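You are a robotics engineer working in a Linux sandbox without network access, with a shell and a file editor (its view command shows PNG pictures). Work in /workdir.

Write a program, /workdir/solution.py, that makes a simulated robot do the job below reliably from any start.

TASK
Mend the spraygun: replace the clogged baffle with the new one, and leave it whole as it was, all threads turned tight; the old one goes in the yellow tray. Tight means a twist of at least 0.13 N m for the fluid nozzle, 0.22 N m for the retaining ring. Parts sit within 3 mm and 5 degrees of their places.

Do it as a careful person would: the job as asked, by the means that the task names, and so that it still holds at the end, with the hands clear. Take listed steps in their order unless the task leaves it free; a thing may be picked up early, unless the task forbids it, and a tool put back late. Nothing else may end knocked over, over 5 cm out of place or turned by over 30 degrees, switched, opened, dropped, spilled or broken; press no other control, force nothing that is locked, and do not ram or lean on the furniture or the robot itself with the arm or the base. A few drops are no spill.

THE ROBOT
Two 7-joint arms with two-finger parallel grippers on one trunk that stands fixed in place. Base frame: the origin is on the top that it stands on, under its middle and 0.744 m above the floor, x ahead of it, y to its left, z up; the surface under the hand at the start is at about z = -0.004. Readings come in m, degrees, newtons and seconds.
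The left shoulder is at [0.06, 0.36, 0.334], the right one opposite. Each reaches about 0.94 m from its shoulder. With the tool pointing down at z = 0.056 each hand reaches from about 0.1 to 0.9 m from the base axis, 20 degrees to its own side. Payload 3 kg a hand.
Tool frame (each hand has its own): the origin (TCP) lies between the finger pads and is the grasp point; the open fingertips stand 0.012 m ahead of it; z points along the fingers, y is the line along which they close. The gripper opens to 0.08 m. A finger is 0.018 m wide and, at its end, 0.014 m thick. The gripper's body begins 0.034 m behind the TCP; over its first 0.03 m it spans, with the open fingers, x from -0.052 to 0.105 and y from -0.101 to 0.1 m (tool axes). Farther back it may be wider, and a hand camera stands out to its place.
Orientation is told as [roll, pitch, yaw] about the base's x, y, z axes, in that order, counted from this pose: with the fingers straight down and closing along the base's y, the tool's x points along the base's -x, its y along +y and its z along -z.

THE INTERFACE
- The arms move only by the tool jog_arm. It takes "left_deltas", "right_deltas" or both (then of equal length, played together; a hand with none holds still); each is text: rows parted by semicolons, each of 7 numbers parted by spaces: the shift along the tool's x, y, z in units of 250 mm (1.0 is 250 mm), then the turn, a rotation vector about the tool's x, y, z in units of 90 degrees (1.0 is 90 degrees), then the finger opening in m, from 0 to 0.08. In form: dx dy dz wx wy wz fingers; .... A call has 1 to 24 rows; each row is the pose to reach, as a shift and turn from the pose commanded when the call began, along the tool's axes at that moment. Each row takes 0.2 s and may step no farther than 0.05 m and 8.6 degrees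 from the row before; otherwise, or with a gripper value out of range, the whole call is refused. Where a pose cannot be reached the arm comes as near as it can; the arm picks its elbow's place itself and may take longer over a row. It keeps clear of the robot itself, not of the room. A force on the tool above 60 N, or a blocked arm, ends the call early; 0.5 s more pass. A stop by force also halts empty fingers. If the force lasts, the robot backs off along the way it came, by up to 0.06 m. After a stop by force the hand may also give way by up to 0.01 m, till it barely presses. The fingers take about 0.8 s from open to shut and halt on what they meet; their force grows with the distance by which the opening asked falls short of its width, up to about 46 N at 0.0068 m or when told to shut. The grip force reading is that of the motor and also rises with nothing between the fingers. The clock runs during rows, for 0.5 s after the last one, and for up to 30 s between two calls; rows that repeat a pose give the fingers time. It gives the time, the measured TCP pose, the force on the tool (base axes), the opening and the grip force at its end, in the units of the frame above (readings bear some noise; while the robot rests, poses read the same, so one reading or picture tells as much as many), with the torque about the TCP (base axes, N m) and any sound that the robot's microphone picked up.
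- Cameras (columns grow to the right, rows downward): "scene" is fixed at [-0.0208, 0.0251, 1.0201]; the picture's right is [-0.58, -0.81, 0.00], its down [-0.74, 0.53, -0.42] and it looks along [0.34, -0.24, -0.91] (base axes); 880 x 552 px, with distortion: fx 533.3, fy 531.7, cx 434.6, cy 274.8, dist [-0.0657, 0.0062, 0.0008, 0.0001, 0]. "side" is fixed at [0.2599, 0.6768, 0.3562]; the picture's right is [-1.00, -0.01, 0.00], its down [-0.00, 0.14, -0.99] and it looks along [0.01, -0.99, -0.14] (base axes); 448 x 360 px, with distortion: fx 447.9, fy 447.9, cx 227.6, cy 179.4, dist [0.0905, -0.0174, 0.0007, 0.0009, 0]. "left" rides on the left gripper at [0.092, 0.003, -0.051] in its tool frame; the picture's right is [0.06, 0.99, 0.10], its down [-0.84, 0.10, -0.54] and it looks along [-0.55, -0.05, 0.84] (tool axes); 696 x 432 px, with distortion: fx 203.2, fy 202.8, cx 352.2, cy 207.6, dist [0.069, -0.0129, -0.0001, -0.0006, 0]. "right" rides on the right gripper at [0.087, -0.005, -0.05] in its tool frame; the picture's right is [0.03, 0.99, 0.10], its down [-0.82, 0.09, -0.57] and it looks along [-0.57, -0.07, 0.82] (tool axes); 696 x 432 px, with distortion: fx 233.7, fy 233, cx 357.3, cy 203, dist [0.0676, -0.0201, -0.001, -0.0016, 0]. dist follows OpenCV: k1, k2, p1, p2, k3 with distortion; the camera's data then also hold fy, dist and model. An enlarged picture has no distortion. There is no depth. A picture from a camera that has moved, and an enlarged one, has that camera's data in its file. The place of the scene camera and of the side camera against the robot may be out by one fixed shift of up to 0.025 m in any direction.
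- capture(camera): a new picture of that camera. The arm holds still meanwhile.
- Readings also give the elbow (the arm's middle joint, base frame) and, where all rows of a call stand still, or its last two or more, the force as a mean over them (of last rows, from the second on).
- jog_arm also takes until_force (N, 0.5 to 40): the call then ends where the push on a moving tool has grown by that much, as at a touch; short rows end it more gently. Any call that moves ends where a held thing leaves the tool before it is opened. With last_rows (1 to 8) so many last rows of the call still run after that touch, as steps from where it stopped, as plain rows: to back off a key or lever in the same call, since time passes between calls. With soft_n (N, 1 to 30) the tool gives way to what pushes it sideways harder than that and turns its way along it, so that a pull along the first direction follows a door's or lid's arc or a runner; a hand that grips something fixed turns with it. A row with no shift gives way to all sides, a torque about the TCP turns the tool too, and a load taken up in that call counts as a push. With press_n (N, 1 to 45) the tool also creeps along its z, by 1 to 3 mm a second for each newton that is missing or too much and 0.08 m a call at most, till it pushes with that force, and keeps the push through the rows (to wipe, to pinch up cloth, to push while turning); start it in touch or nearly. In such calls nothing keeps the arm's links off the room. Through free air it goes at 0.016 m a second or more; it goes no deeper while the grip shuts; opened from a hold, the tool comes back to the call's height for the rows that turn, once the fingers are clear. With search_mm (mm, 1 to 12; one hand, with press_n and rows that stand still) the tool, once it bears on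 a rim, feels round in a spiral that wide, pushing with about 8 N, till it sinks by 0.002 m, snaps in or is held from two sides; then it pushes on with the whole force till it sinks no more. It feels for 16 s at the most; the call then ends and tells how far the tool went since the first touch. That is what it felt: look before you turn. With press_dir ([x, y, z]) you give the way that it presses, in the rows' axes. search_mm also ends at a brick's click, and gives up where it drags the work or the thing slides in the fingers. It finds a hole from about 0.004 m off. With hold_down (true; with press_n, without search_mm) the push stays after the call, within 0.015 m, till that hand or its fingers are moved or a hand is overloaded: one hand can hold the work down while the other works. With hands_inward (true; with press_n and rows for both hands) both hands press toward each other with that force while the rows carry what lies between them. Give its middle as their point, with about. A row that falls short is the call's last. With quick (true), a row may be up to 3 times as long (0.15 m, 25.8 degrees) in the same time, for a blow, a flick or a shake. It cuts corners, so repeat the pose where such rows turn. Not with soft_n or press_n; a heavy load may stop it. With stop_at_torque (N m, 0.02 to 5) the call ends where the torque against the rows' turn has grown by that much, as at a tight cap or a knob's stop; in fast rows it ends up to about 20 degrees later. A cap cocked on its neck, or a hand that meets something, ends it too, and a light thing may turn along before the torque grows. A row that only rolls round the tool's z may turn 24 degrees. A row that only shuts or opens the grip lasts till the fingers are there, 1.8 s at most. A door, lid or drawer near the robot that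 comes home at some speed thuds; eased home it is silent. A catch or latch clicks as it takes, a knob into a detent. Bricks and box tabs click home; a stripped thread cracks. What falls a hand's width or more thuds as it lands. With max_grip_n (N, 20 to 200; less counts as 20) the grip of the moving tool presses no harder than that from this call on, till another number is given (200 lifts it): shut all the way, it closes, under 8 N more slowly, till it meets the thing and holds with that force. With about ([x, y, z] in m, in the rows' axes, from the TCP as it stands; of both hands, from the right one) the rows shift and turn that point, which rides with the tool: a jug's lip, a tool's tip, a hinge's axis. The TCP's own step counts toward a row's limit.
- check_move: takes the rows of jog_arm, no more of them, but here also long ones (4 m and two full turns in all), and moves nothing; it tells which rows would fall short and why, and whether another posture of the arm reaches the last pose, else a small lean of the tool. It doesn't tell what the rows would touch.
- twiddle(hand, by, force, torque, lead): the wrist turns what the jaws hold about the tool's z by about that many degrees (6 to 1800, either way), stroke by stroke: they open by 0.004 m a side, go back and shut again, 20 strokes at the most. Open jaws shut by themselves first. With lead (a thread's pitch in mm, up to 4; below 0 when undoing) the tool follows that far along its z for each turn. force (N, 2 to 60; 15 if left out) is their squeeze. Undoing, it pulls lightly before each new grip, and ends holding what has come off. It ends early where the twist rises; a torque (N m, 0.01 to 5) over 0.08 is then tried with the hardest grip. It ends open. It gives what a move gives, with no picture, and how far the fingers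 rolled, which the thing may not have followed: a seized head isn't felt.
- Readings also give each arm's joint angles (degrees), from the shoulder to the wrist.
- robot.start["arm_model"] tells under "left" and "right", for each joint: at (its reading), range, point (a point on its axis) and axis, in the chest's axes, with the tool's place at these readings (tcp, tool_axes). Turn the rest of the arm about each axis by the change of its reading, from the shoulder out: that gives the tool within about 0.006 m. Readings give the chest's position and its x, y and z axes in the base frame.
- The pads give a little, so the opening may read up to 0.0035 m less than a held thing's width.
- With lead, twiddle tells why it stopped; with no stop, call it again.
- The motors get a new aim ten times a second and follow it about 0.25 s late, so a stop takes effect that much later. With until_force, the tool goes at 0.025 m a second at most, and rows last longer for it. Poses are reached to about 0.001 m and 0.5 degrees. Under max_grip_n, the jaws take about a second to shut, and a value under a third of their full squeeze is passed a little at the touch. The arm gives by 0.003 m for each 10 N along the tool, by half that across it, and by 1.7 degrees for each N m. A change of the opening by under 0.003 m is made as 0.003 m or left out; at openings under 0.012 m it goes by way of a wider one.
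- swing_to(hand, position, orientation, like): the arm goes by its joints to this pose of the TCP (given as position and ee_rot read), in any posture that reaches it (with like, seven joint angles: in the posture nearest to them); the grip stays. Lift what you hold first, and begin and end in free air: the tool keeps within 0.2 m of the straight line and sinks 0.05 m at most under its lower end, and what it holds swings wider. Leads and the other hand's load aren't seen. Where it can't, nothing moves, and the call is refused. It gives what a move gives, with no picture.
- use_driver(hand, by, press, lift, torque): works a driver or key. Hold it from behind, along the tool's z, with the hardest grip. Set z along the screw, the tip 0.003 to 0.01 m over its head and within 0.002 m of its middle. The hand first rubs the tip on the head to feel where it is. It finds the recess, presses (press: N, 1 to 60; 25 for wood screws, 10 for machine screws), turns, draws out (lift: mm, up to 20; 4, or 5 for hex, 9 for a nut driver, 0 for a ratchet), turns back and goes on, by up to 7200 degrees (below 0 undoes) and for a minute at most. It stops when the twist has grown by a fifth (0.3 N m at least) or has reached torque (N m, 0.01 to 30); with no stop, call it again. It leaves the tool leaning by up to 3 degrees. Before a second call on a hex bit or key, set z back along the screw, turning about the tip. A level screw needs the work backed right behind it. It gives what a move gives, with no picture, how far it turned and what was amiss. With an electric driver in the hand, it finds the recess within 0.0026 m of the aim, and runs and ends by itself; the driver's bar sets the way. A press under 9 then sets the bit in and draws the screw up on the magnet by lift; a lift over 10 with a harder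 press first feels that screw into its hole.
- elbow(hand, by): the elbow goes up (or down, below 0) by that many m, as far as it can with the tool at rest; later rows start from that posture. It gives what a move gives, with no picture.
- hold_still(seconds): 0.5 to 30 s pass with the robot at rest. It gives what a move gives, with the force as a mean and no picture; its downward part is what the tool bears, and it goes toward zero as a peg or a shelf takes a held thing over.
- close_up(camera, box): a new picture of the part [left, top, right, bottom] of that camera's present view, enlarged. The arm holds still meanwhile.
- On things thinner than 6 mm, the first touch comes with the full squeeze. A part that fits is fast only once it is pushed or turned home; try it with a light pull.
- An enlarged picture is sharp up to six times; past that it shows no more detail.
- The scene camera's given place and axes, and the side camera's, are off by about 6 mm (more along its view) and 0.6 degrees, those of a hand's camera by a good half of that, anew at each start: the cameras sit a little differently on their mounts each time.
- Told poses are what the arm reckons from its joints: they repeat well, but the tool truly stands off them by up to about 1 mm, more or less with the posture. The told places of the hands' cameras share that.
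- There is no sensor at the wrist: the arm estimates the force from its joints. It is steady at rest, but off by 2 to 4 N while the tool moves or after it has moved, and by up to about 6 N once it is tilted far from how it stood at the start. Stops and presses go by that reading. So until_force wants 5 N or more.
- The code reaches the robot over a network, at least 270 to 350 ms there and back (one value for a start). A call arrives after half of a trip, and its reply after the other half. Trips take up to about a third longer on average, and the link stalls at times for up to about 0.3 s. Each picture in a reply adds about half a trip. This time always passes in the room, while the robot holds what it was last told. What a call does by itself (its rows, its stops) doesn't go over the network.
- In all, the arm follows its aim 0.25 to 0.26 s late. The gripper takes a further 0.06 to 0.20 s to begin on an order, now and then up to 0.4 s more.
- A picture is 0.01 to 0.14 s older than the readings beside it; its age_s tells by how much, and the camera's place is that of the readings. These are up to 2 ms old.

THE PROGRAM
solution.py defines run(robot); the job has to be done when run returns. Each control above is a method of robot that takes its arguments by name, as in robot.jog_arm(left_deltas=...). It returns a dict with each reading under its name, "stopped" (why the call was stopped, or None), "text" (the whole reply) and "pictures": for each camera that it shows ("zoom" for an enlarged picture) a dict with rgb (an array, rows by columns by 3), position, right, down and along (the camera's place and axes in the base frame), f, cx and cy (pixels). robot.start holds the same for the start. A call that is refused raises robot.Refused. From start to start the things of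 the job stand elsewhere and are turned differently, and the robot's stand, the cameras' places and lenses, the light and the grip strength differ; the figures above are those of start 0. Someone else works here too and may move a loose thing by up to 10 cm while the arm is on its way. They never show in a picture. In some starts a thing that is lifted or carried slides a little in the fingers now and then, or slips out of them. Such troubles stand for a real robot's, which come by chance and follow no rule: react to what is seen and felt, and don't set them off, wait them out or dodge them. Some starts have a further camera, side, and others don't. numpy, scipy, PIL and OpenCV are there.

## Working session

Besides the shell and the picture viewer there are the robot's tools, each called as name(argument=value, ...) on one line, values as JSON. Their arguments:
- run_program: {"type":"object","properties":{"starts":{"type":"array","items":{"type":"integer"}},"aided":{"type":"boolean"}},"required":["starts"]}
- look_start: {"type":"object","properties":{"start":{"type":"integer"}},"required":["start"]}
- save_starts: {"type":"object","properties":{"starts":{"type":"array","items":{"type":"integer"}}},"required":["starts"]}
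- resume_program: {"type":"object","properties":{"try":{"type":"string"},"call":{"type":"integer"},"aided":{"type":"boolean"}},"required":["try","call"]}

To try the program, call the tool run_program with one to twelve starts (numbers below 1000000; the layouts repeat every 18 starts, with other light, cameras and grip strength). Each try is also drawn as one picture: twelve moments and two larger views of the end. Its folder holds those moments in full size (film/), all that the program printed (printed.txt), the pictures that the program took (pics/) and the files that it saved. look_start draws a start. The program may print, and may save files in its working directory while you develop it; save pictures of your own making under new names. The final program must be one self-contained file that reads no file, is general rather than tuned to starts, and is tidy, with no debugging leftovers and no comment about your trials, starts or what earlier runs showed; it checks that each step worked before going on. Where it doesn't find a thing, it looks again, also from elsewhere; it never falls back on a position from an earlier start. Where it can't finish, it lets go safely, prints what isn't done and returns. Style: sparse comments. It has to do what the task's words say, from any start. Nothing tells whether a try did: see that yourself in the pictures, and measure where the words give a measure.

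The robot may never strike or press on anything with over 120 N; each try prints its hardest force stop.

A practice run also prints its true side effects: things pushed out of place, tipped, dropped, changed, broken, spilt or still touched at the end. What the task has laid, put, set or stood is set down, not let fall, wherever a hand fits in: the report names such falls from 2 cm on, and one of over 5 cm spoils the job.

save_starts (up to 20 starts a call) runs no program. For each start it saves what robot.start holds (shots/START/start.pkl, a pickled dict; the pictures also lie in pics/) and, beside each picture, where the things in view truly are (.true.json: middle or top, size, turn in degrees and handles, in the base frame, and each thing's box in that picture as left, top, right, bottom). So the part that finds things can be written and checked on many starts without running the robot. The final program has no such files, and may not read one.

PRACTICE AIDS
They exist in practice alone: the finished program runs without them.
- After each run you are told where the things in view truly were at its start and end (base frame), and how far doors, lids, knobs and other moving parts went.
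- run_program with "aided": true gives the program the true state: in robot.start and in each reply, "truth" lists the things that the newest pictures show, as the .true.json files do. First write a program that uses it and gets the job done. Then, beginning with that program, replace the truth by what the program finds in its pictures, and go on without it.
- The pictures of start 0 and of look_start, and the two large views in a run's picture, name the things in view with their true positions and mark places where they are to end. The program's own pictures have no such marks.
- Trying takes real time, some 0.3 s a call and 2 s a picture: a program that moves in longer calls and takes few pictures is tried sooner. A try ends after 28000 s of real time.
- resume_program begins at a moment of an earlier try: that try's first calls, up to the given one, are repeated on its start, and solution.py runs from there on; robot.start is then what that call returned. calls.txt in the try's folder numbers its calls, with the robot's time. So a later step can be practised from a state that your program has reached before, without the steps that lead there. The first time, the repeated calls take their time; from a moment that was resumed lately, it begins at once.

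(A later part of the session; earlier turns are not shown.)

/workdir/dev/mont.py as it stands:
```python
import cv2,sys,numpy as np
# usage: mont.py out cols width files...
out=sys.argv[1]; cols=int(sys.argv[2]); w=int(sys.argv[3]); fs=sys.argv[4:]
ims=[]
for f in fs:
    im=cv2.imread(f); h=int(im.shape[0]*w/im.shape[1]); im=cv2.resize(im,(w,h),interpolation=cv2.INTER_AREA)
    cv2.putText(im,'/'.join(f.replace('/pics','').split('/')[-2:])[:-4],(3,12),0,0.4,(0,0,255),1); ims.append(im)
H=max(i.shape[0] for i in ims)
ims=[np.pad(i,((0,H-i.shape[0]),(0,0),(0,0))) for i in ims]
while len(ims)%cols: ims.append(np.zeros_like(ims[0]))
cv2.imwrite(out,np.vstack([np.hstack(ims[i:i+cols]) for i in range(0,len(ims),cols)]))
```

```bash
cd /workdir; cat > /tmp/a.py <<'E'
import json,pickle,cv2,numpy as np
for s0 in range(18):
  for s in (s0,s0+18):
    t=json.load(open(f'shots/{s}/pics/000_scene.true.json'))
    d=pickle.load(open(f'shots/{s}/start.pkl','rb'))
    T={}
    for th in t['things']: T.setdefault(th['name'],th)
    r=T['retaining ring'];b=T['baffle']
    a=np.radians(r['yaw']); dd=np.array(b['centre'][:2])-r['centre'][:2]
    print(s,'side' in d['pictures'],'ring',r['centre'],r['size'][0],r['yaw'],'baf',b['centre'],'rel',np.round([dd@[np.cos(a),np.sin(a)],dd@[-np.sin(a),np.cos(a)]],3),'tray',T['yellow tray']['top'],'leaf',T.get('leaflet',{}).get('centre'))
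E
python3 /tmp/a.py
```

```text
0 True ring [0.299, 0.026, 0.138] 0.038 -87.0 baf [0.107, -0.232, 0.002] rel [ 0.248 -0.205] tray [0.174, -0.162, 0.0] leaf [0.584, -0.147, 0.135]
18 True ring [0.299, 0.026, 0.138] 0.038 -87.0 baf [0.107, -0.232, 0.002] rel [ 0.248 -0.205] tray [0.174, -0.162, 0.0] leaf [0.584, -0.147, 0.135]
1 True ring [0.116, 0.044, 0.156] 0.043 -51.0 baf [0.157, -0.158, 0.006] rel [ 0.183 -0.095] tray [0.305, -0.237, 0.004] leaf [0.497, 0.028, 0.134]
19 True ring [0.116, 0.044, 0.156] 0.043 -51.0 baf [0.157, -0.158, 0.006] rel [ 0.183 -0.095] tray [0.305, -0.237, 0.004] leaf [0.497, 0.028, 0.134]
2 True ring [0.266, -0.05, 0.136] 0.038 -86.0 baf [0.309, -0.017, -0.001] rel [-0.03   0.045] tray [0.132, -0.123, -0.002] leaf [0.578, -0.272, 0.134]
20 True ring [0.266, -0.05, 0.136] 0.038 -86.0 baf [0.309, -0.017, -0.001] rel [-0.03   0.045] tray [0.132, -0.123, -0.002] leaf [0.578, -0.272, 0.134]
3 True ring [0.258, 0.016, 0.141] 0.039 -92.0 baf [0.077, -0.154, 0.003] rel [ 0.176 -0.175] tray [0.257, -0.326, 0.002] leaf [0.534, -0.023, 0.121]
21 True ring [0.258, 0.016, 0.141] 0.039 -92.0 baf [0.077, -0.154, 0.003] rel [ 0.176 -0.175] tray [0.257, -0.326, 0.002] leaf [0.534, -0.023, 0.121]
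4 True ring [0.192, -0.081, 0.141] 0.041 -50.0 baf [0.345, -0.158, -0.004] rel [0.157 0.068] tray [0.463, -0.295, -0.006] leaf [0.486, 0.066, 0.129]
22 True ring [0.192, -0.081, 0.141] 0.041 -50.0 baf [0.345, -0.158, -0.004] rel [0.157 0.068] tray [0.463, -0.295, -0.006] leaf [0.486, 0.066, 0.129]
5 True ring [0.297, -0.081, 0.137] 0.039 -87.0 baf [0.257, -0.075, 0.0] rel [-0.008 -0.04 ] tray [0.276, -0.318, -0.001] leaf [0.503, -0.167, 0.137]
23 True ring [0.297, -0.081, 0.137] 0.039 -87.0 baf [0.257, -0.075, 0.0] rel [-0.008 -0.04 ] tray [0.276, -0.318, -0.001] leaf [0.503, -0.167, 0.137]
6 True ring [0.161, -0.031, 0.147] 0.042 130.0 baf [0.217, -0.031, -0.003] rel [-0.036 -0.043] tray [0.156, 0.22, -0.004] leaf None
24 True ring [0.161, -0.031, 0.147] 0.042 130.0 baf [0.217, -0.03, -0.003] rel [-0.035 -0.044] tray [0.156, 0.221, -0.004] leaf None
7 True ring [0.249, -0.012, 0.153] 0.042 -86.0 baf [0.164, -0.258, 0.002] rel [ 0.239 -0.102] tray [0.054, -0.161, 0.0] leaf [0.536, -0.016, 0.13]
25 True ring [0.249, -0.012, 0.153] 0.042 -86.0 baf [0.164, -0.258, 0.002] rel [ 0.239 -0.102] tray [0.054, -0.161, 0.0] leaf [0.536, -0.016, 0.13]
8 True ring [0.291, -0.095, 0.147] 0.042 -90.0 baf [0.289, -0.394, -0.002] rel [ 0.299 -0.002] tray [0.114, -0.161, -0.004] leaf [0.477, -0.216, 0.123]
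26 True ring [0.291, -0.095, 0.147] 0.042 -90.0 baf [0.289, -0.394, -0.002] rel [ 0.299 -0.002] tray [0.114, -0.161, -0.004] leaf [0.477, -0.216, 0.123]
9 True ring [0.199, 0.091, 0.134] 0.039 -91.0 baf [0.133, -0.043, -0.005] rel [ 0.135 -0.064] tray [0.077, -0.167, -0.006] leaf [0.393, -0.173, 0.117]
27 True ring [0.2, 0.091, 0.134] 0.039 -91.0 baf [0.133, -0.043, -0.005] rel [ 0.135 -0.065] tray [0.076, -0.167, -0.006] leaf [0.393, -0.174, 0.117]
10 True ring [0.078, -0.092, 0.138] 0.04 85.0 baf [0.179, -0.077, -0.002] rel [ 0.024 -0.099] tray [0.184, 0.132, -0.004] leaf None
28 True ring [0.078, -0.092, 0.138] 0.04 85.0 baf [0.179, -0.077, -0.002] rel [ 0.024 -0.099] tray [0.184, 0.132, -0.004] leaf None
11 True ring [0.378, -0.164, 0.149] 0.043 92.0 baf [0.406, 0.048, -0.003] rel [ 0.211 -0.035] tray [0.481, 0.145, -0.004] leaf None
29 True ring [0.378, -0.164, 0.149] 0.043 92.0 baf [0.406, 0.048, -0.003] rel [ 0.211 -0.035] tray [0.481, 0.145, -0.004] leaf None
12 True ring [0.136, -0.025, 0.147] 0.041 -50.0 baf [0.31, -0.06, 0.003] rel [0.139 0.111] tray [0.038, -0.165, 0.001] leaf [0.412, 0.073, 0.137]
30 True ring [0.136, -0.025, 0.147] 0.041 -50.0 baf [0.31, -0.06, 0.003] rel [0.139 0.111] tray [0.038, -0.165, 0.001] leaf [0.412, 0.073, 0.137]
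13 True ring [0.117, -0.02, 0.156] 0.043 -50.0 baf [0.157, -0.221, 0.004] rel [ 0.18  -0.099] tray [0.347, -0.317, 0.002] leaf [0.382, 0.1, 0.137]
31 True ring [0.117, -0.02, 0.156] 0.043 -50.0 baf [0.157, -0.221, 0.004] rel [ 0.18  -0.099] tray [0.347, -0.317, 0.002] leaf [0.382, 0.1, 0.137]
14 True ring [0.256, 0.022, 0.154] 0.044 -89.0 baf [0.148, -0.007, -0.001] rel [ 0.027 -0.108] tray [0.241, -0.318, -0.003] leaf [0.529, -0.019, 0.126]
32 True ring [0.256, 0.022, 0.154] 0.044 -89.0 baf [0.148, -0.007, -0.001] rel [ 0.027 -0.108] tray [0.241, -0.318, -0.003] leaf [0.529, -0.019, 0.126]
15 True ring [0.167, 0.014, 0.151] 0.042 -85.0 baf [0.024, -0.121, 0.001] rel [ 0.122 -0.154] tray [0.221, -0.288, -0.001] leaf [0.448, -0.145, 0.118]
33 True ring [0.167, 0.014, 0.151] 0.042 -85.0 baf [0.024, -0.121, 0.001] rel [ 0.122 -0.154] tray [0.221, -0.288, -0.001] leaf [0.448, -0.145, 0.118]
16 True ring [0.283, -0.008, 0.144] 0.04 -93.0 baf [0.178, -0.064, 0.0] rel [ 0.061 -0.102] tray [0.22, -0.302, -0.001] leaf [0.505, -0.289, 0.117]
34 True ring [0.283, -0.008, 0.144] 0.04 -93.0 baf [0.178, -0.064, 0.0] rel [ 0.061 -0.102] tray [0.22, -0.302, -0.001] leaf [0.505, -0.289, 0.117]
17 True ring [0.245, -0.012, 0.14] 0.04 -87.0 baf [0.174, -0.092, -0.001] rel [ 0.076 -0.075] tray [0.305, -0.28, -0.003] leaf [0.544, -0.104, 0.118]
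35 True ring [0.245, -0.012, 0.14] 0.04 -87.0 baf [0.174, -0.092, -0.001] rel [ 0.076 -0.075] tray [0.305, -0.28, -0.003] leaf [0.544, -0.104, 0.118]
```

```bash
cd /workdir; cat > dev/lib.py <<'E'
import numpy as np, cv2, pickle
from scipy.spatial.transform import Rotation as Rot
np.set_printoptions(precision=4, suppress=True, linewidth=160)
R0=np.diag([-1.,1,-1])
def down(yaw): return Rot.from_euler('z',yaw,degrees=True).as_matrix()@R0
def project(pic,P):
    P=np.atleast_2d(P)-pic['position']
    z=P@pic['along']; x=P@pic['right']/z; y=P@pic['down']/z
    if 'dist' in pic:
        k1,k2,p1,p2,k3=pic['dist']; r=x*x+y*y; g=1+k1*r+k2*r*r+k3*r**3
        x,y=x*g+2*p1*x*y+p2*(r+2*x*x), y*g+p1*(r+2*y*y)+2*p2*x*y
    return np.c_[pic['cx']+pic['f']*x, pic['cy']+pic.get('fy',pic['f'])*y]
class H:
    def __init__(s,robot,side,st):
        s.r=robot; s.side=side; s.st=st; s.grip=None
        if not st: st.update(robot.start)
        s.grip=st.get(side+'_grip_width',0.08)
    def up(s,r,show=False):
        s.st.update(r)
        if show or r['stopped']: s.show(r)
        return r
    def show(s,r=None,tag=''):
        r=r or s.st
        o='right' if s.side=='left' else 'left'
        L=[l.replace(s.side+'_','') for l in r['text'].split('\n') if not l.startswith((o+'_','chest',s.side+'_elbow'))]
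        print(tag,' | '.join(L))
    @property
    def p(s): return np.array(s.st[s.side+'_position'])
    @property
    def R(s): return Rot.from_euler('xyz',s.st[s.side+'_ee_rot'],degrees=True).as_matrix()@R0
    @property
    def F(s): return np.array(s.st[s.side+'_force'])
    def rows(s,rows,show=False,**kw):
        t='; '.join(' '.join(f'{v:.6f}' for v in [*(np.array(d)/0.25),*(np.array(w)/90),g]) for d,w,g in rows)
        return s.up(s.r.jog_arm(**{s.side+'_deltas':t},**kw),show)
    def go(s,p=None,R=None,step=0.04,astep=8,hold=0,show=False,**kw):
        p=s.p if p is None else np.array(p,float); R=s.R if R is None else R
        while True:
            d=s.R.T@(p-s.p); w=Rot.from_matrix(s.R.T@R).as_rotvec(degrees=True)
            n=max(1,int(np.ceil(max(np.linalg.norm(d)/step,np.linalg.norm(w)/astep))))
            rows=[(d*min(i,n)/n,w*min(i,n)/n,s.grip) for i in range(1,n+1+hold)][:24]
            r=s.rows(rows,show,**kw)
            if n<=24 or r['stopped']: return r
    def fine(s,p,R=None,**kw):
        R=s.R if R is None else R
        s.go(p,R,**kw)
        for i in range(3):
            e=np.array(p)-s.p
            if np.linalg.norm(e)<0.0002: break
            print('  fine err',e)
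            s.go(p,R)
    def fingers(s,g,show=True,n=1,**kw):
        s.grip=g; return s.rows([((0,0,0),(0,0,0),g)]*n,show,**kw)
    def check(s,p,R):
        d=s.R.T@(np.array(p)-s.p); w=Rot.from_matrix(s.R.T@R).as_rotvec(degrees=True)
        return s.r.check_move(**{s.side+'_deltas':' '.join(f'{v:.6f}' for v in [*(d/0.25),*(w/90),s.grip])})
def zoom(robot,cam,P,half,pic=None):
    pic=pic or robot.capture(camera=cam)['pictures'][cam]
    u,v=project(pic,P)[0]; h=half*pic['f']/((np.array(P)-pic['position'])@pic['along'])
    H_,W_=pic['rgb'].shape[:2]
    return robot.close_up(camera=cam,box=[int(max(0,u-h)),int(max(0,v-h)),int(min(W_,u+h+1)),int(min(H_,v+h+1))])['pictures']['zoom']
def truth(r):
    T={}
    for t in r['truth']: T.setdefault(t['name'],t)
    return T
E
cat > solution.py <<'E'
import sys; sys.path.insert(0,'/workdir/dev')
from lib import *
import time,os
def run(robot):
    print(os.getcwd())
    st={}; L=H(robot,'left',st)
    T=truth(robot.start); g=np.array(T['retaining ring']['centre'])
    t=time.time()
    r=L.go([g[0],g[1],0.30],down(0),show=True); print(list(r['pictures']),list(r),time.time()-t)
    print(L.check([0.05,0.0,0.15],down(0))['text'])
    print(L.check([0.12,0.0,0.15],down(0))['text'])
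    print(L.check([0.12,0.0,0.15],down(-170))['text'])
    print(L.check([0.12,0.0,0.15],down(170)))
    L.fine([g[0],g[1],0.22],down(0),show=True)
    zoom(robot,'left',g+[0,0,0.015],0.035)
    zoom(robot,'side',L.p+[0,0,0.08],0.16)
    L.fine([g[0],g[1],0.22],down(-90),show=True)
    zoom(robot,'left',g+[0,0,0.015],0.035)
    zoom(robot,'side',L.p+[0,0,0.08],0.16)
    zoom(robot,'side',L.p+[0,0,0.0],0.06)
    L.fingers(0.02)
    zoom(robot,'side',L.p+[0,0,0.0],0.05)
    zoom(robot,'left',L.p,0.04)
E
```

```text
(no output)
```

run_program(starts=[0], aided=true)

```text
start 0: the program ran to its end; ended at 23 s after 28 calls; force stops 0; side effects: none; picture: runs/004_start0/film.png
truly, at the start (base frame, m): baffle middle [0.107, -0.232, 0.002], turned -63.0 degrees; air cap middle [0.299, 0.026, 0.159], turned -87.0 degrees; retaining ring middle [0.299, 0.026, 0.138], turned -87.0 degrees; yellow tray top [0.174, -0.162, 0.0], turned 98.0 degrees; leaflet middle [0.584, -0.147, 0.135], turned -100.0 degrees
truly, at the end (base frame, m): baffle middle [0.107, -0.232, 0.002], turned -63.0 degrees; air cap middle [0.299, 0.026, 0.159], turned -87.0 degrees; fluid nozzle middle [0.299, 0.026, 0.15], turned 149.0 degrees; retaining ring middle [0.299, 0.026, 0.138], turned -87.0 degrees; yellow tray top [0.174, -0.162, 0.0], turned 98.0 degrees; yellow tray middle [0.174, -0.162, 0.008], turned 98.0 degrees; leaflet middle [0.584, -0.147, 0.135], turned -100.0 degrees
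 posture reaches the last pose from here; it does with the tool turned by [0.0, 30.0, 0.0] degrees about the base axes)
every row is in reach
every row is in reach
{'stopped': None, 'text': "left hand would fall short: row 1 (row 1: the arm would meet the robot's body; short by 0.101 m and 73.0 degrees; another posture of the arm reaches the last pose)", 'left hand would fall short': "row 1 (row 1: the arm would meet the robot's body; short by 0.101 m and 73.0 degrees; another posture of the arm reaches the last pose)", 'truth': [{'name': 'baffle', 'centre': [0.107, -0.232, 0.002], 'size': [0.025, 0.025, 0.01], 'yaw': -63.0, 'tilt': 0, 'foot_top_z': [-0.004, 0.007]}, {'name': 'air cap', 'centre': [0.299, 0.026, 0.159], 'size': [0.028, 0.028, 0.031], 'yaw': -87.0, 'tilt': 0, 'foot_top_z': [0.144, 0.174]}, {'name': 'retaining ring', 'centre': [0.299, 0.026, 0.138], 'size': [0.038, 0.038, 0.024], 'yaw': -87.0, 'tilt': 0, 'foot_top_z': [0.126, 0.15]}, {'name': 'yellow tray', 'top': [0.174, -0.162, 0.0], 'size': [0.121, 0.088], 'yaw': 98.0}, {'name': 'yellow tray', 'centre': [0.174, -0.162, 0.008], 'size': [0.127, 0.093, 0.024], 'yaw': 98.0, 'tilt': 0, 'foot_top_z': [-0.004, 0.02]}, {'name': 'leaflet', 'centre': [0.584, -0.147, 0.135], 'size': [0.44, 0.202, 0.278], 'yaw': -100.0, 'tilt': 0, 'foot_top_z': [-0.004, 0.274]}], 'pictures': {}}
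 time_s: 4.6 | position: [0.299, 0.0257, 0.2212] | ee_rot: [0.0, 0.1, 0.1] | force: [0.2, -0.2, 0.9] | moment: [-0.08, 0.09, 0.19] | grip_width: 0.08 | grip_force: 0.1 | joint angles: [36.3, -14.2, 18.7, 151.8, 6.8, 41.9, 49.4] | left joints allow a turn about the tool's z of: [270.0, -70.0]
  fine err [ 0.      0.0003 -0.0012]
  fine err [0.0002 0.0003 0.001 ]
  fine err [ 0.      0.0004 -0.0003]
 time_s: 13.0 | position: [0.2996, 0.0259, 0.2201] | ee_rot: [-0.1, 0.0, -90.4] | force: [-0.4, 0.4, 0.2] | moment: [-0.37, 0.01, -0.02] | grip_width: 0.08 | grip_force: 0.1 | joint angles: [46.6, -13.5, 8.0, 151.9, 3.0, 41.5, -38.3] | left joints allow a turn about the tool's z of: [180.0, -160.0]
  fine err [-0.0006  0.0001 -0.0001]
  fine err [0.0012 0.0002 0.    ]
  fine err [-0.0004  0.0001 -0.0001]
 time_s: 20.7 | position: [0.2991, 0.0263, 0.2196] | ee_rot: [0.3, -0.3, -90.3] | force: [-0.5, 0.4, 0.2] | mean force: [-0.48, 0.45, 0.26] | moment: [-0.01, 0.02, 0.16] | grip_width: 0.0195 | grip_force: 0.0 | joint angles: [46.5, -13.7, 8.1, 152.3, 2.9, 40.9, -38.1] | left joints allow a turn about the tool's z of: [180.0, -160.0]
```

```bash
cd /workdir; head -c 1800 runs/004_start0/printed.txt; ls runs/004_start0/pics | grep png | tr '\n' ' '; python3 dev/mont.py pics/m.jpg 3 640 runs/004_start0/pics/*zoom.png
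```

```text
/workdir/runs/004_start0
 time_s: 1.9 | position: [0.2986, 0.0263, 0.2998] | ee_rot: [0.0, -0.2, 0.1] | force: [-0.8, -0.1, 0.3] | moment: [-0.04, 0.02, 0.18] | grip_width: 0.08 | grip_force: 0.1 | joint angles: [37.2, -22.7, 16.7, 146.5, 7.6, 55.5, 48.5] | left joints allow a turn about the tool's z of: [310.0, -110.0]
[] ['stopped', 'text', 'time_s', 'left_position', 'left_ee_rot', 'left_force', 'left_moment', 'left_grip_width', 'left_grip_force', 'left_joint angles', 'left_elbow', 'right_position', 'right_ee_rot', 'right_force', 'right_moment', 'right_grip_width', 'right_grip_force', 'right_joint angles', 'right_elbow', "left joints allow a turn about the tool's z of", 'chest position', 'chest axes', 'truth', 'pictures'] 0.894742488861084
left hand would fall short: row 1 (row 1: the arm would meet the robot's body; short by 0.055 m and 0.0 degrees; no clear posture reaches the last pose from here; it does with the tool turned by [0.0, 30.0, 0.0] degrees about the base axes)
every row is in reach
every row is in reach
{'stopped': None, 'text': "left hand would fall short: row 1 (row 1: the arm would meet the robot's body; short by 0.101 m and 73.0 degrees; another posture of the arm reaches the last pose)", 'left hand would fall short': "row 1 (row 1: the arm would meet the robot's body; short by 0.101 m and 73.0 degrees; another posture of the arm reaches the last pose)", 'truth': [{'name': 'baffle', 'centre': [0.107, -0.232, 0.002], 'size': [0.025, 0.025, 0.01], 'yaw': -63.0, 'tilt': 0, 'foot_top_z': [-0.004, 0.007]}, {'name': 'air cap', 'centre': [0.299, 0.026, 0.159], 'size': [0.028, 0.028, 0.031], 'yaw': -87.0, 'tilt': 0, 'foot_top_z': [0.144, 0.174]}, {'name': 'retaining ring', 'centre': [0.299, 0.026, 0.138], 'size': [0.038, 0.038, 0.024], 'yaw': -87.0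, 'tilt'000_left.png 000_right.png 000_scene.png 000_side.png 011_left.png 012_zoom.png 013_side.png 014_zoom.png 020_left.png 021_zoom.png 022_side.png 023_zoom.png 024_side.png 026_zoom.png 028_side.png 029_zoom.png 030_left.png 031_zoom.png 
```

View /workdir/pics/m.jpg

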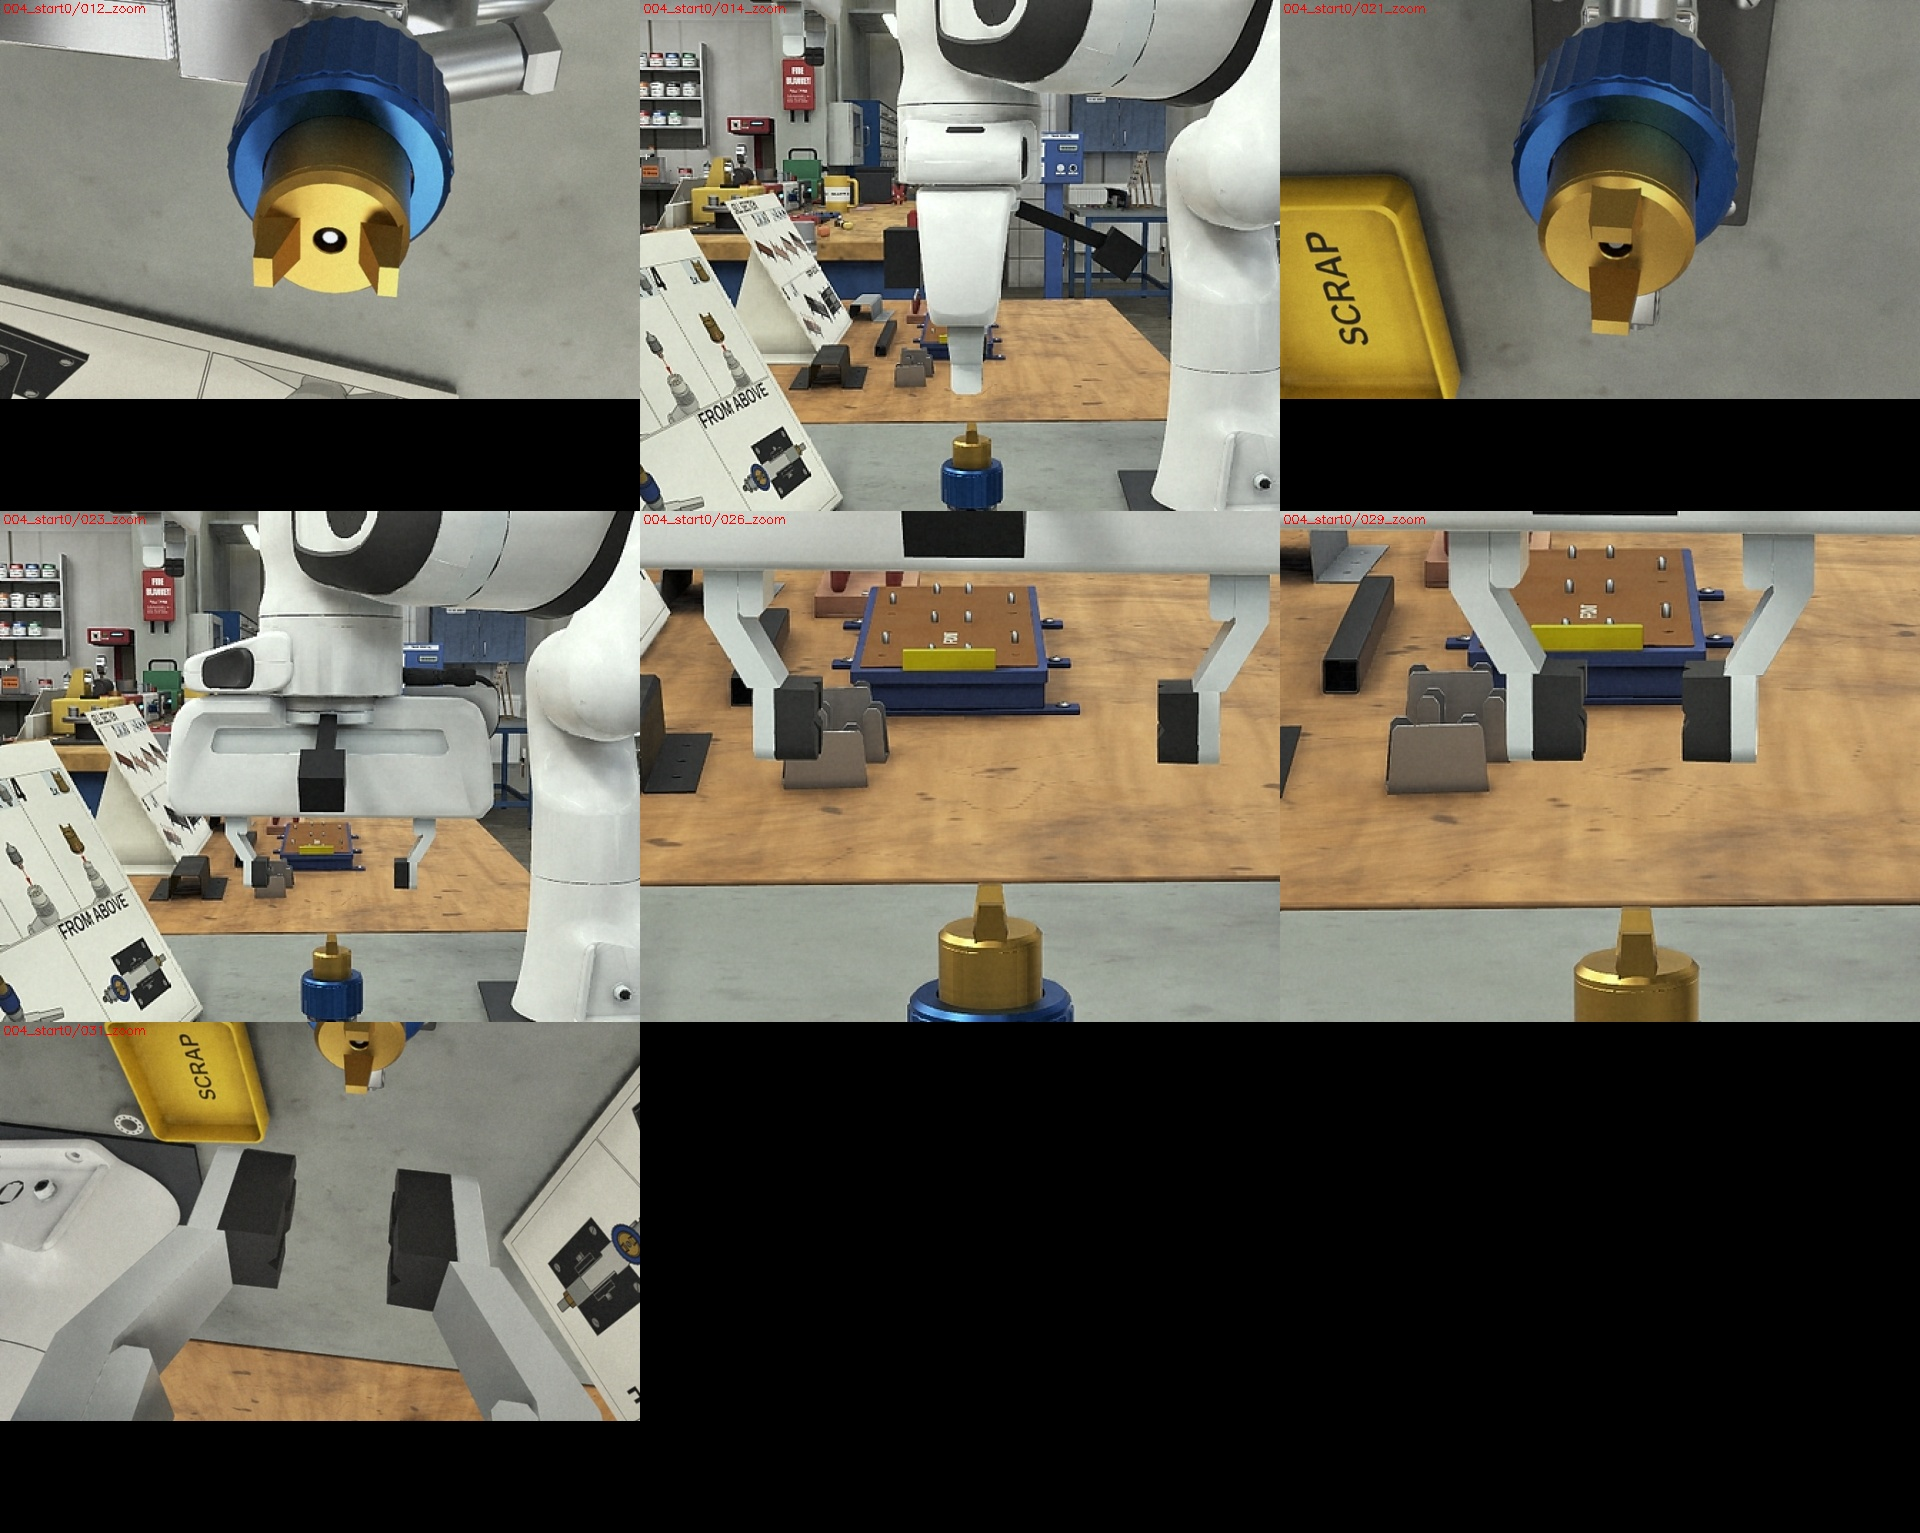

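```bash
cd /workdir; cat > solution.py <<'E'
import sys; sys.path.insert(0,'/workdir/dev')
from lib import *
def run(robot):
    st={}; L=H(robot,'left',st)
    T=truth(robot.start); g=np.array(T['retaining ring']['centre'])
    L.grip=0.055
    L.go([g[0],g[1],0.30],down(0))
    L.go([g[0],g[1],0.22],down(0));print(L.p,st['left_ee_rot'])
    for i in range(3):
        L.up(robot.hold_still(seconds=1));print(L.p,st['left_ee_rot'],L.F)
    for ax in range(3):
      for s in (1,-1):
        o=[]
        for i in range(6):
            p=L.p; d=np.zeros(3); d[ax]=s*0.0003
            L.rows([(d,(0,0,0),L.grip)]); o.append(np.round(1000*L.R.T@(L.p-p),1).tolist())
        print(ax,s,o)
    L.go([g[0],g[1],0.146],down(0),step=0.02,show=True)
    L.fingers(0.0,max_grip_n=20)
    zoom(robot,'side',g,0.05)
    r=L.up(robot.twiddle(hand='left',by=-360,force=30,lead=-1.5),True)
    print(truth(r)['retaining ring'],truth(r)['air cap'])
    zoom(robot,'side',g,0.05)
    r=L.up(robot.twiddle(hand='left',by=-1080,force=30,lead=-1.5),True)
    print(truth(r)['retaining ring'],truth(r)['air cap'])
    zoom(robot,'side',g,0.05)
    zoom(robot,'left',g,0.05)
E
```

```text
(no output)
```

run_program(starts=[0], aided=true)

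```text
start 0: the program ran to its end; ended at 159 s after 53 calls; force stops 0; side effects: the hand isn't clear of gun air cap; gun ring was turned back after it was tightened; picture: runs/005_start0/film.png
truly, at the start (base frame, m): baffle middle [0.107, -0.232, 0.002], turned -63.0 degrees; air cap middle [0.299, 0.026, 0.159], turned -87.0 degrees; retaining ring middle [0.299, 0.026, 0.138], turned -87.0 degrees; yellow tray top [0.174, -0.162, 0.0], turned 98.0 degrees; leaflet middle [0.584, -0.147, 0.135], turned -100.0 degrees
truly, at the end (base frame, m): baffle middle [0.107, -0.232, 0.002], turned -63.0 degrees; air cap middle [0.299, 0.026, 0.159], turned -87.0 degrees; fluid nozzle middle [0.299, 0.026, 0.15], turned 149.0 degrees; retaining ring middle [0.299, 0.026, 0.142], turned -49.0 degrees; yellow tray top [0.174, -0.162, 0.0], turned 98.0 degrees; yellow tray middle [0.174, -0.162, 0.008], turned 98.0 degrees; leaflet middle [0.584, -0.147, 0.135], turned -100.0 degrees
0.0, 0.0] [-0.9 -0.3  1. ]
0 1 [[0.0, 0.0, 0.0], [0.0, 0.0, 0.0], [0.0, 0.0, 0.0], [0.7, -0.3, 0.2], [-0.1, 0.0, 0.0], [0.0, 0.0, 0.0]]
0 -1 [[0.0, 0.0, 0.0], [0.0, 0.0, 0.0], [0.0, 0.0, 0.0], [0.0, 0.0, 0.0], [-0.8, -0.6, 0.0], [0.0, 0.0, 0.1]]
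1 1 [[-0.6, 0.9, 0.0], [0.0, -0.1, 0.0], [0.1, 0.0, 0.0], [0.8, 0.8, 0.0], [-0.5, 0.8, 0.1], [0.0, -0.1, -0.1]]
1 -1 [[0.0, 0.0, 0.1], [0.0, 0.0, -0.1], [0.3, -1.0, 0.0], [-0.7, -0.5, 0.1], [0.0, 0.1, 0.0], [0.0, 0.0, 0.0]]
2 1 [[0.0, 0.0, 0.0], [0.0, 0.0, 0.0], [0.0, 0.0, 0.0], [0.3, -0.5, 0.5], [-0.1, 0.0, 0.0], [0.2, 0.0, 1.1]]
2 -1 [[0.0, 0.0, -0.1], [0.0, 0.0, -0.8], [0.0, 0.0, 0.1], [0.0, 0.0, 0.0], [-0.1, 0.1, -1.1], [0.0, 0.0, 0.0]]
 time_s: 47.6 | position: [0.2985, 0.0256, 0.1457] | ee_rot: [0.0, 0.0, 0.0] | force: [-0.3, 0.4, -0.4] | moment: [-0.12, 0.22, 0.1] | grip_width: 0.0549 | grip_force: 0.0 | joint angles: [34.5, -2.4, 20.3, 154.3, 1.8, 28.1, 53.2] | left joints allow a turn about the tool's z of: [260.0, -60.0]
 time_s: 49.7 | position: [0.2986, 0.0257, 0.146] | ee_rot: [0.0, 0.0, 0.0] | force: [-0.3, 0.5, -0.4] | mean force: [-0.34, 0.42, -0.34] | moment: [-0.12, 0.21, 0.13] | grip_width: 0.0384 | grip_force: 17.3 | joint angles: [34.5, -2.5, 20.3, 154.3, 1.8, 28.1, 53.2] | left joints allow a turn about the tool's z of: [260.0, -60.0]
 time_s: 92.7 | position: [0.2992, 0.0255, 0.1468] | ee_rot: [-0.3, -0.3, -0.8] | force: [0.2, -0.9, 0.2] | mean force: [0.21, -0.96, 0.25] | moment: [-0.14, 0.04, -0.13] | grip_width: 0.058 | grip_force: 0.0 | joint angles: [30.8, -2.8, 24.1, 154.6, 2.3, 27.6, 52.0] | fingers rolled: -360.0 | strokes: 4
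{'name': 'retaining ring', 'centre': [0.299, 0.026, 0.139], 'size': [0.038, 0.038, 0.024], 'yaw': -90.0, 'tilt': 0, 'foot_top_z': [0.128, 0.151]} {'name': 'air cap', 'centre': [0.299, 0.026, 0.159], 'size': [0.028, 0.028, 0.031], 'yaw': -87.0, 'tilt': 0, 'foot_top_z': [0.144, 0.174]}
 time_s: 156.7 | position: [0.2989, 0.0258, 0.1492] | ee_rot: [0.2, -0.2, 40.4] | force: [-1.1, 1.1, -0.5] | mean force: [-1.23, 1.15, -0.48] | moment: [-0.17, 0.0, 0.01] | grip_width: 0.058 | grip_force: 0.1 | joint angles: [24.8, -3.2, 30.2, 154.1, 3.0, 29.0, 92.7] | fingers rolled: -760.0 | strokes: 5
{'name': 'retaining ring', 'centre': [0.299, 0.026, 0.142], 'size': [0.038, 0.038, 0.024], 'yaw': -49.0, 'tilt': 0, 'foot_top_z': [0.13, 0.154]} {'name': 'air cap', 'centre': [0.299, 0.026, 0.159], 'size': [0.028, 0.028, 0.031], 'yaw': -87.0, 'tilt': 0, 'foot_top_z': [0.144, 0.174]}
```

```bash
cd /workdir; head -c 400 runs/005_start0/printed.txt; tail -12 runs/005_start0/calls.txt; python3 dev/mont.py pics/m.jpg 4 448 runs/005_start0/pics/*zoom.png
cat > solution.py <<'E'
import sys; sys.path.insert(0,'/workdir/dev')
from lib import *
def run(robot):
    st={}; L=H(robot,'left',st)
    print(robot.start['text'][-300:])
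    T=truth(robot.start); g=np.array(T['retaining ring']['centre'])
    r=L.up(robot.twiddle(hand='left',by=-1080,force=30,lead=-1.5),True)
    print(r['stopped'],r['text'][-300:])
    print(truth(r)['retaining ring'],truth(r)['air cap'])
    zoom(robot,'side',g,0.05)
    zoom(robot,'left',g,0.05)
E
```

```text
[0.2986 0.0257 0.2202] [0.0, 0.1, 0.1]
[0.2987 0.0258 0.2204] [0.0, 0.0, 0.0] [-0.7 -0.4  1.1]
[0.2987 0.0258 0.2204] [0.0, 0.0, 0.0] [-0.7 -0.3  1. ]
[0.2987 0.0258 0.2204] [0.0, 0.0, 0.0] [-0.9 -0.3  1. ]
0 1 [[0.0, 0.0, 0.0], [0.0, 0.0, 0.0], [0.0, 0.0, 0.0], [0.7, -0.3, 0.2], [-0.1, 0.0, 0.0], [0.0, 0.0, 0.0]]
0 -1 [[0.0, 0.0, 0.0], [0.0, 0.0, 0.0], [0.0, 0.0, 0.0], [0.0, 0.0, 0.0], [-0.8, -0.42 47.6 s jog_arm
43 49.7 s jog_arm
44 50.1 s capture
45 50.6 s close_up
46 92.7 s twiddle
47 93.0 s capture
48 93.5 s close_up
49 156.7 s twiddle
50 157.0 s capture
51 157.5 s close_up
52 158.0 s capture
53 158.5 s close_up
```

View /workdir/pics/m.jpg

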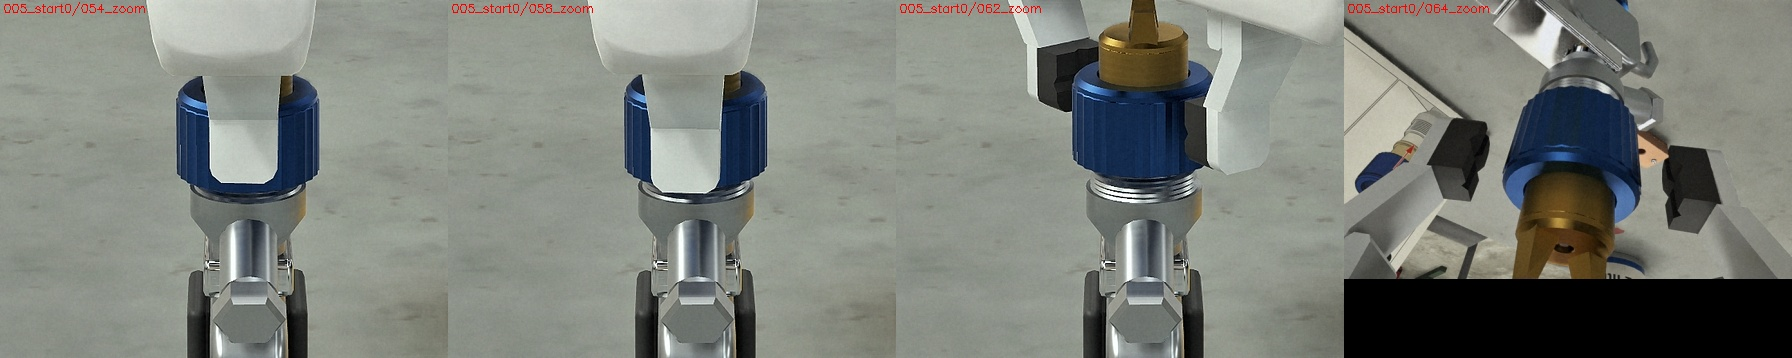

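resume_program(try="005_start0", call=49, aided=true)

```text
start 0: the program ran to its end; ended at 177 s after 5 calls; force stops 0; side effects: gun ring is still touched; picture: runs/006_start0/film.png
truly, at the start (base frame, m): baffle middle [0.107, -0.232, 0.002], turned -63.0 degrees; air cap middle [0.299, 0.026, 0.159], turned -87.0 degrees; retaining ring middle [0.299, 0.026, 0.138], turned -87.0 degrees; yellow tray top [0.174, -0.162, 0.0], turned 98.0 degrees; leaflet middle [0.584, -0.147, 0.135], turned -100.0 degrees
truly, at the end (base frame, m): baffle middle [0.107, -0.232, 0.002], turned -63.0 degrees; air cap middle [0.299, 0.026, 0.159], turned -87.0 degrees; fluid nozzle middle [0.299, 0.026, 0.15], turned 149.0 degrees; retaining ring middle [0.299, 0.026, 0.148], turned 130.0 degrees; yellow tray top [0.174, -0.162, 0.0], turned 98.0 degrees; yellow tray middle [0.174, -0.162, 0.008], turned 98.0 degrees; leaflet middle [0.584, -0.147, 0.135], turned -100.0 degrees
0, 0.02, 0.04]
right_grip_width: 0.08
right_grip_force: 0.1
right_joint angles: [2.0, -26.4, 0.5, 128.4, 0.2, 78.1, 2.5]
right_elbow: [-0.0071, -0.361, 0.6541]
chest position: [-0.0002, -0.0001, 0.3339]
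chest axes: [[1.0, 0.0, 0.0], [0.0, 1.0, 0.0], [0.0, 0.0, 1.0]]
fingers rolled: -760.0
strokes: 5
 time_s: 175.2 | position: [0.2988, 0.0261, 0.1544] | ee_rot: [0.1, -0.1, 40.4] | force: [-1.5, -0.3, -0.4] | moment: [-0.01, -0.06, 0.02] | grip_width: 0.0381 | grip_force: 27.3 | joint angles: [24.8, -4.3, 30.4, 154.1, 4.3, 29.8, 91.7] | fingers rolled: -180.0 | strokes: 2 | stopped: it has come off its thread and is still held
it has come off its thread and is still held : 0.1
right_joint angles: [2.0, -26.4, 0.5, 128.4, 0.2, 78.1, 2.5]
right_elbow: [-0.0071, -0.361, 0.6541]
chest position: [-0.0002, -0.0001, 0.3339]
chest axes: [[1.0, 0.0, 0.0], [0.0, 1.0, 0.0], [0.0, 0.0, 1.0]]
fingers rolled: -180.0
strokes: 2
stopped: it has come off its thread and is still held
{'name': 'retaining ring', 'centre': [0.299, 0.026, 0.148], 'size': [0.038, 0.038, 0.024], 'yaw': 130.0, 'tilt': 0, 'foot_top_z': [0.136, 0.16]} {'name': 'air cap', 'centre': [0.299, 0.026, 0.159], 'size': [0.028, 0.028, 0.031], 'yaw': -87.0, 'tilt': 0, 'foot_top_z': [0.144, 0.174]}
```

```bash
cd /workdir; cat runs/006_start0/calls.txt | tail -7
cat > solution.py <<'E'
import sys; sys.path.insert(0,'/workdir/dev')
from lib import *
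def run(robot):
    st={}; L=H(robot,'left',st); L.grip=0
    g=np.array([0.299,0.026,0.138])
    L.go([g[0],g[1],0.21],step=0.01)
    zoom(robot,'side',g+[0,0,0.01],0.035)
    zoom(robot,'left',g+[0,0,0.01],0.035)
    L.go([0.33,0.16,0.21],down(-90))
    L.go([0.33,0.16,0.03],down(-90))
    r=L.go([0.33,0.16,0.0],until_force=6,step=0.003,show=True)
    L.fingers(0.055)
    L.go([0.33,0.16,0.21],down(-90))
    L.go([g[0],g[1],0.21],down(-90))
    L.go([g[0],g[1],0.161],down(-90),step=0.02)
    r=L.fingers(0,max_grip_n=20); print(truth(r)['air cap'])
    r=L.go([g[0],g[1],0.21],step=0.01,show=True); print(truth(r)['air cap'])
    zoom(robot,'side',g+[0,0,0.005],0.03)
    zoom(robot,'left',g+[0,0,0.005],0.03)
    zoom(robot,'left',L.p,0.03)
    L.go([0.26,0.16,0.21],down(0))
    L.go([0.26,0.16,0.03],down(0))
    r=L.go([0.26,0.16,0.0],until_force=6,step=0.003,show=True)
    L.fingers(0.04)
    L.go([0.26,0.16,0.21])
    r=L.go([g[0],g[1],0.20],down(0))
    r=robot.capture(camera='left')
    for t in r['truth']: print(t)
    zoom(robot,'left',g+[0,0,0.005],0.03)
E
```

```text
48 93.5 s close_up
49 156.7 s twiddle
50 175.2 s twiddle
51 175.5 s capture
52 176.0 s close_up
53 176.5 s capture
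54 177.1 s close_up
```

resume_program(try="006_start0", call=50, aided=true)

```text
start 0: the program ran to its end; ended at 218 s after 29 calls; force stops 0; side effects: the hand isn't clear of gun air cap; picture: runs/007_start0/film.png
truly, at the start (base frame, m): baffle middle [0.107, -0.232, 0.002], turned -63.0 degrees; air cap middle [0.299, 0.026, 0.159], turned -87.0 degrees; retaining ring middle [0.299, 0.026, 0.138], turned -87.0 degrees; yellow tray top [0.174, -0.162, 0.0], turned 98.0 degrees; leaflet middle [0.584, -0.147, 0.135], turned -100.0 degrees
truly, at the end (base frame, m): baffle middle [0.107, -0.232, 0.002], turned -63.0 degrees; air cap middle [0.299, 0.026, 0.159], turned -93.0 degrees; fluid nozzle middle [0.299, 0.026, 0.15], turned 149.0 degrees; retaining ring middle [0.33, 0.16, 0.008], turned 0.0 degrees; clogged baffle middle [0.299, 0.026, 0.139], turned -87.0 degrees; yellow tray top [0.174, -0.162, 0.0], turned 98.0 degrees; yellow tray middle [0.174, -0.162, 0.008], turned 98.0 degrees; leaflet middle [0.584, -0.147, 0.135], turned -100.0 degrees
, -36.2] | left joints allow a turn about the tool's z of: [170.0, -150.0]
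{'name': 'air cap', 'centre': [0.298, 0.026, 0.159], 'size': [0.028, 0.028, 0.031], 'yaw': -87.0, 'tilt': 0, 'foot_top_z': [0.144, 0.174]}
 time_s: 199.7 | position: [0.2983, 0.0261, 0.2101] | ee_rot: [0.1, 0.0, -89.9] | force: [-0.2, 0.5, 0.6] | moment: [-0.14, 0.04, -0.15] | grip_width: 0.0164 | grip_force: 0.1 | joint angles: [47.7, -12.3, 7.0, 152.6, 2.3, 39.5, -37.1] | left joints allow a turn about the tool's z of: [180.0, -160.0] | stopped in row 5 (left hand): the held thing left the tool; the commanded pose is now the measured one
{'name': 'air cap', 'centre': [0.299, 0.026, 0.159], 'size': [0.028, 0.028, 0.031], 'yaw': -93.0, 'tilt': 0, 'foot_top_z': [0.144, 0.174]}
 time_s: 211.6 | position: [0.26, 0.1599, 0.0089] | ee_rot: [0.2, 0.2, -0.2] | force: [-0.5, -0.4, 0.4] | moment: [-0.11, 0.02, 0.0] | grip_width: 0.0 | grip_force: 35.2 | joint angles: [-44.8, -47.6, 119.6, 161.4, 101.1, 41.0, -19.7] | left joints allow a turn about the tool's z of: [20.0, -140.0] | stopped in row 10 (left hand): the force on the tool changed by as much as was asked; the commanded pose now lies on the row's line, as far along as the tool got
 time_s: 213.1 | position: [0.2599, 0.1598, 0.009] | ee_rot: [0.2, 0.2, -0.2] | force: [-0.5, -0.4, 0.9] | mean force: [-0.5, -0.15, 0.76] | moment: [-0.06, 0.07, -0.03] | grip_width: 0.04 | grip_force: 0.0 | joint angles: [-44.8, -47.5, 119.6, 161.4, 101.1, 41.0, -19.7] | left joints allow a turn about the tool's z of: [20.0, -140.0]
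{'name': 'baffle', 'centre': [0.107, -0.232, 0.002], 'size': [0.025, 0.025, 0.01], 'yaw': -63.0, 'tilt': 0, 'foot_top_z': [-0.004, 0.007]}
{'name': 'air cap', 'centre': [0.299, 0.026, 0.159], 'size': [0.028, 0.028, 0.031], 'yaw': -93.0, 'tilt': 0, 'foot_top_z': [0.144, 0.174]}
{'name': 'retaining ring', 'centre': [0.33, 0.16, 0.008], 'size': [0.038, 0.038, 0.024], 'yaw': 0.0, 'tilt': 0, 'foot_top_z': [-0.004, 0.02]}
{'name': 'clogged baffle', 'centre': [0.299, 0.026, 0.139], 'size': [0.025, 0.025, 0.01], 'yaw': -87.0, 'tilt': 0, 'foot_top_z': [0.133, 0.144]}
{'name': 'yellow tray', 'top': [0.174, -0.162, 0.0], 'size': [0.121, 0.088], 'yaw': 98.0}
{'name': 'yellow tray', 'centre': [0.174, -0.162, 0.008], 'size': [0.127, 0.093, 0.024], 'yaw': 98.0, 'tilt': 0, 'foot_top_z': [-0.004, 0.02]}
{'name': 'leaflet', 'centre': [0.584, -0.147, 0.135], 'size': [0.44, 0.202, 0.278], 'yaw': -100.0, 'tilt': 0, 'foot_top_z': [-0.004, 0.274]}
```

```bash
cd /workdir; head -c 1300 runs/007_start0/printed.txt; tail -30 runs/007_start0/calls.txt | tr '\n' ';'; python3 dev/mont.py pics/m.jpg 3 600 runs/007_start0/pics/*zoom.png; ls runs/007_start0/pics/*zoom.png
```

```text
 time_s: 187.5 | position: [0.3302, 0.1599, 0.0148] | ee_rot: [0.1, 0.1, -90.0] | force: [0.0, 1.3, 1.0] | moment: [-0.14, -0.1, -0.04] | grip_width: 0.0381 | grip_force: 19.1 | joint angles: [37.7, 18.3, 0.0, 163.4, 4.1, -1.7, -56.4] | left joints allow a turn about the tool's z of: [210.0, -230.0] | stopped in row 7 (left hand): the force on the tool changed by as much as was asked; the commanded pose now lies on the row's line, as far along as the tool got
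 time_s: 188.7 | position: [0.3302, 0.1599, 0.0148] | ee_rot: [0.0, 0.1, -90.0] | force: [-0.1, 1.1, 0.5] | mean force: [-0.06, 1.13, 0.51] | moment: [-0.14, -0.12, -0.04] | grip_width: 0.0552 | grip_force: 0.0 | joint angles: [37.7, 18.3, 0.0, 163.4, 4.1, -1.7, -56.4] | left joints allow a turn about the tool's z of: [210.0, -230.0]
 time_s: 197.9 | position: [0.2986, 0.0257, 0.1611] | ee_rot: [0.0, 0.0, -89.9] | force: [-0.1, 0.9, 0.4] | mean force: [0.0, 0.85, 0.37] | moment: [-0.29, 0.25, 0.0] | grip_width: 0.0242 | grip_force: 18.2 | joint angles: [47.6, -4.9, 7.1, 154.1, 1.1, 30.8, -36.2] | left joints allow a turn about the tool's z of: [170.0, -150.0]
{'name': 'air cap', 'centre': [0.298, 0.026, 0.159], 'size': [0.028, 0.028, 0.031], 'yaw': -87.0, 'tilt': 0, 'foot_top_z': [0.144, 0.174]}
 time_s: 199.7 | position: [050 175.2 s twiddle;51 177.2 s jog_arm;52 177.6 s capture;53 178.1 s close_up;54 178.5 s capture;55 179.0 s close_up;56 183.4 s jog_arm;57 185.2 s jog_arm;58 187.5 s jog_arm;59 188.7 s jog_arm;60 190.6 s jog_arm;61 192.9 s jog_arm;62 194.3 s jog_arm;63 197.9 s jog_arm;64 199.7 s jog_arm;65 200.0 s capture;66 200.5 s close_up;67 201.0 s capture;68 201.5 s close_up;69 201.9 s capture;70 202.4 s close_up;71 205.8 s jog_arm;72 208.8 s jog_arm;73 211.6 s jog_arm;74 213.1 s jog_arm;75 215.1 s jog_arm;76 216.7 s jog_arm;77 217.0 s capture;78 217.5 s capture;79 218.0 s close_up;runs/007_start0/pics/067_zoom.png
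runs/007_start0/pics/069_zoom.png
runs/007_start0/pics/082_zoom.png
runs/007_start0/pics/084_zoom.png
runs/007_start0/pics/086_zoom.png
runs/007_start0/pics/096_zoom.png
```

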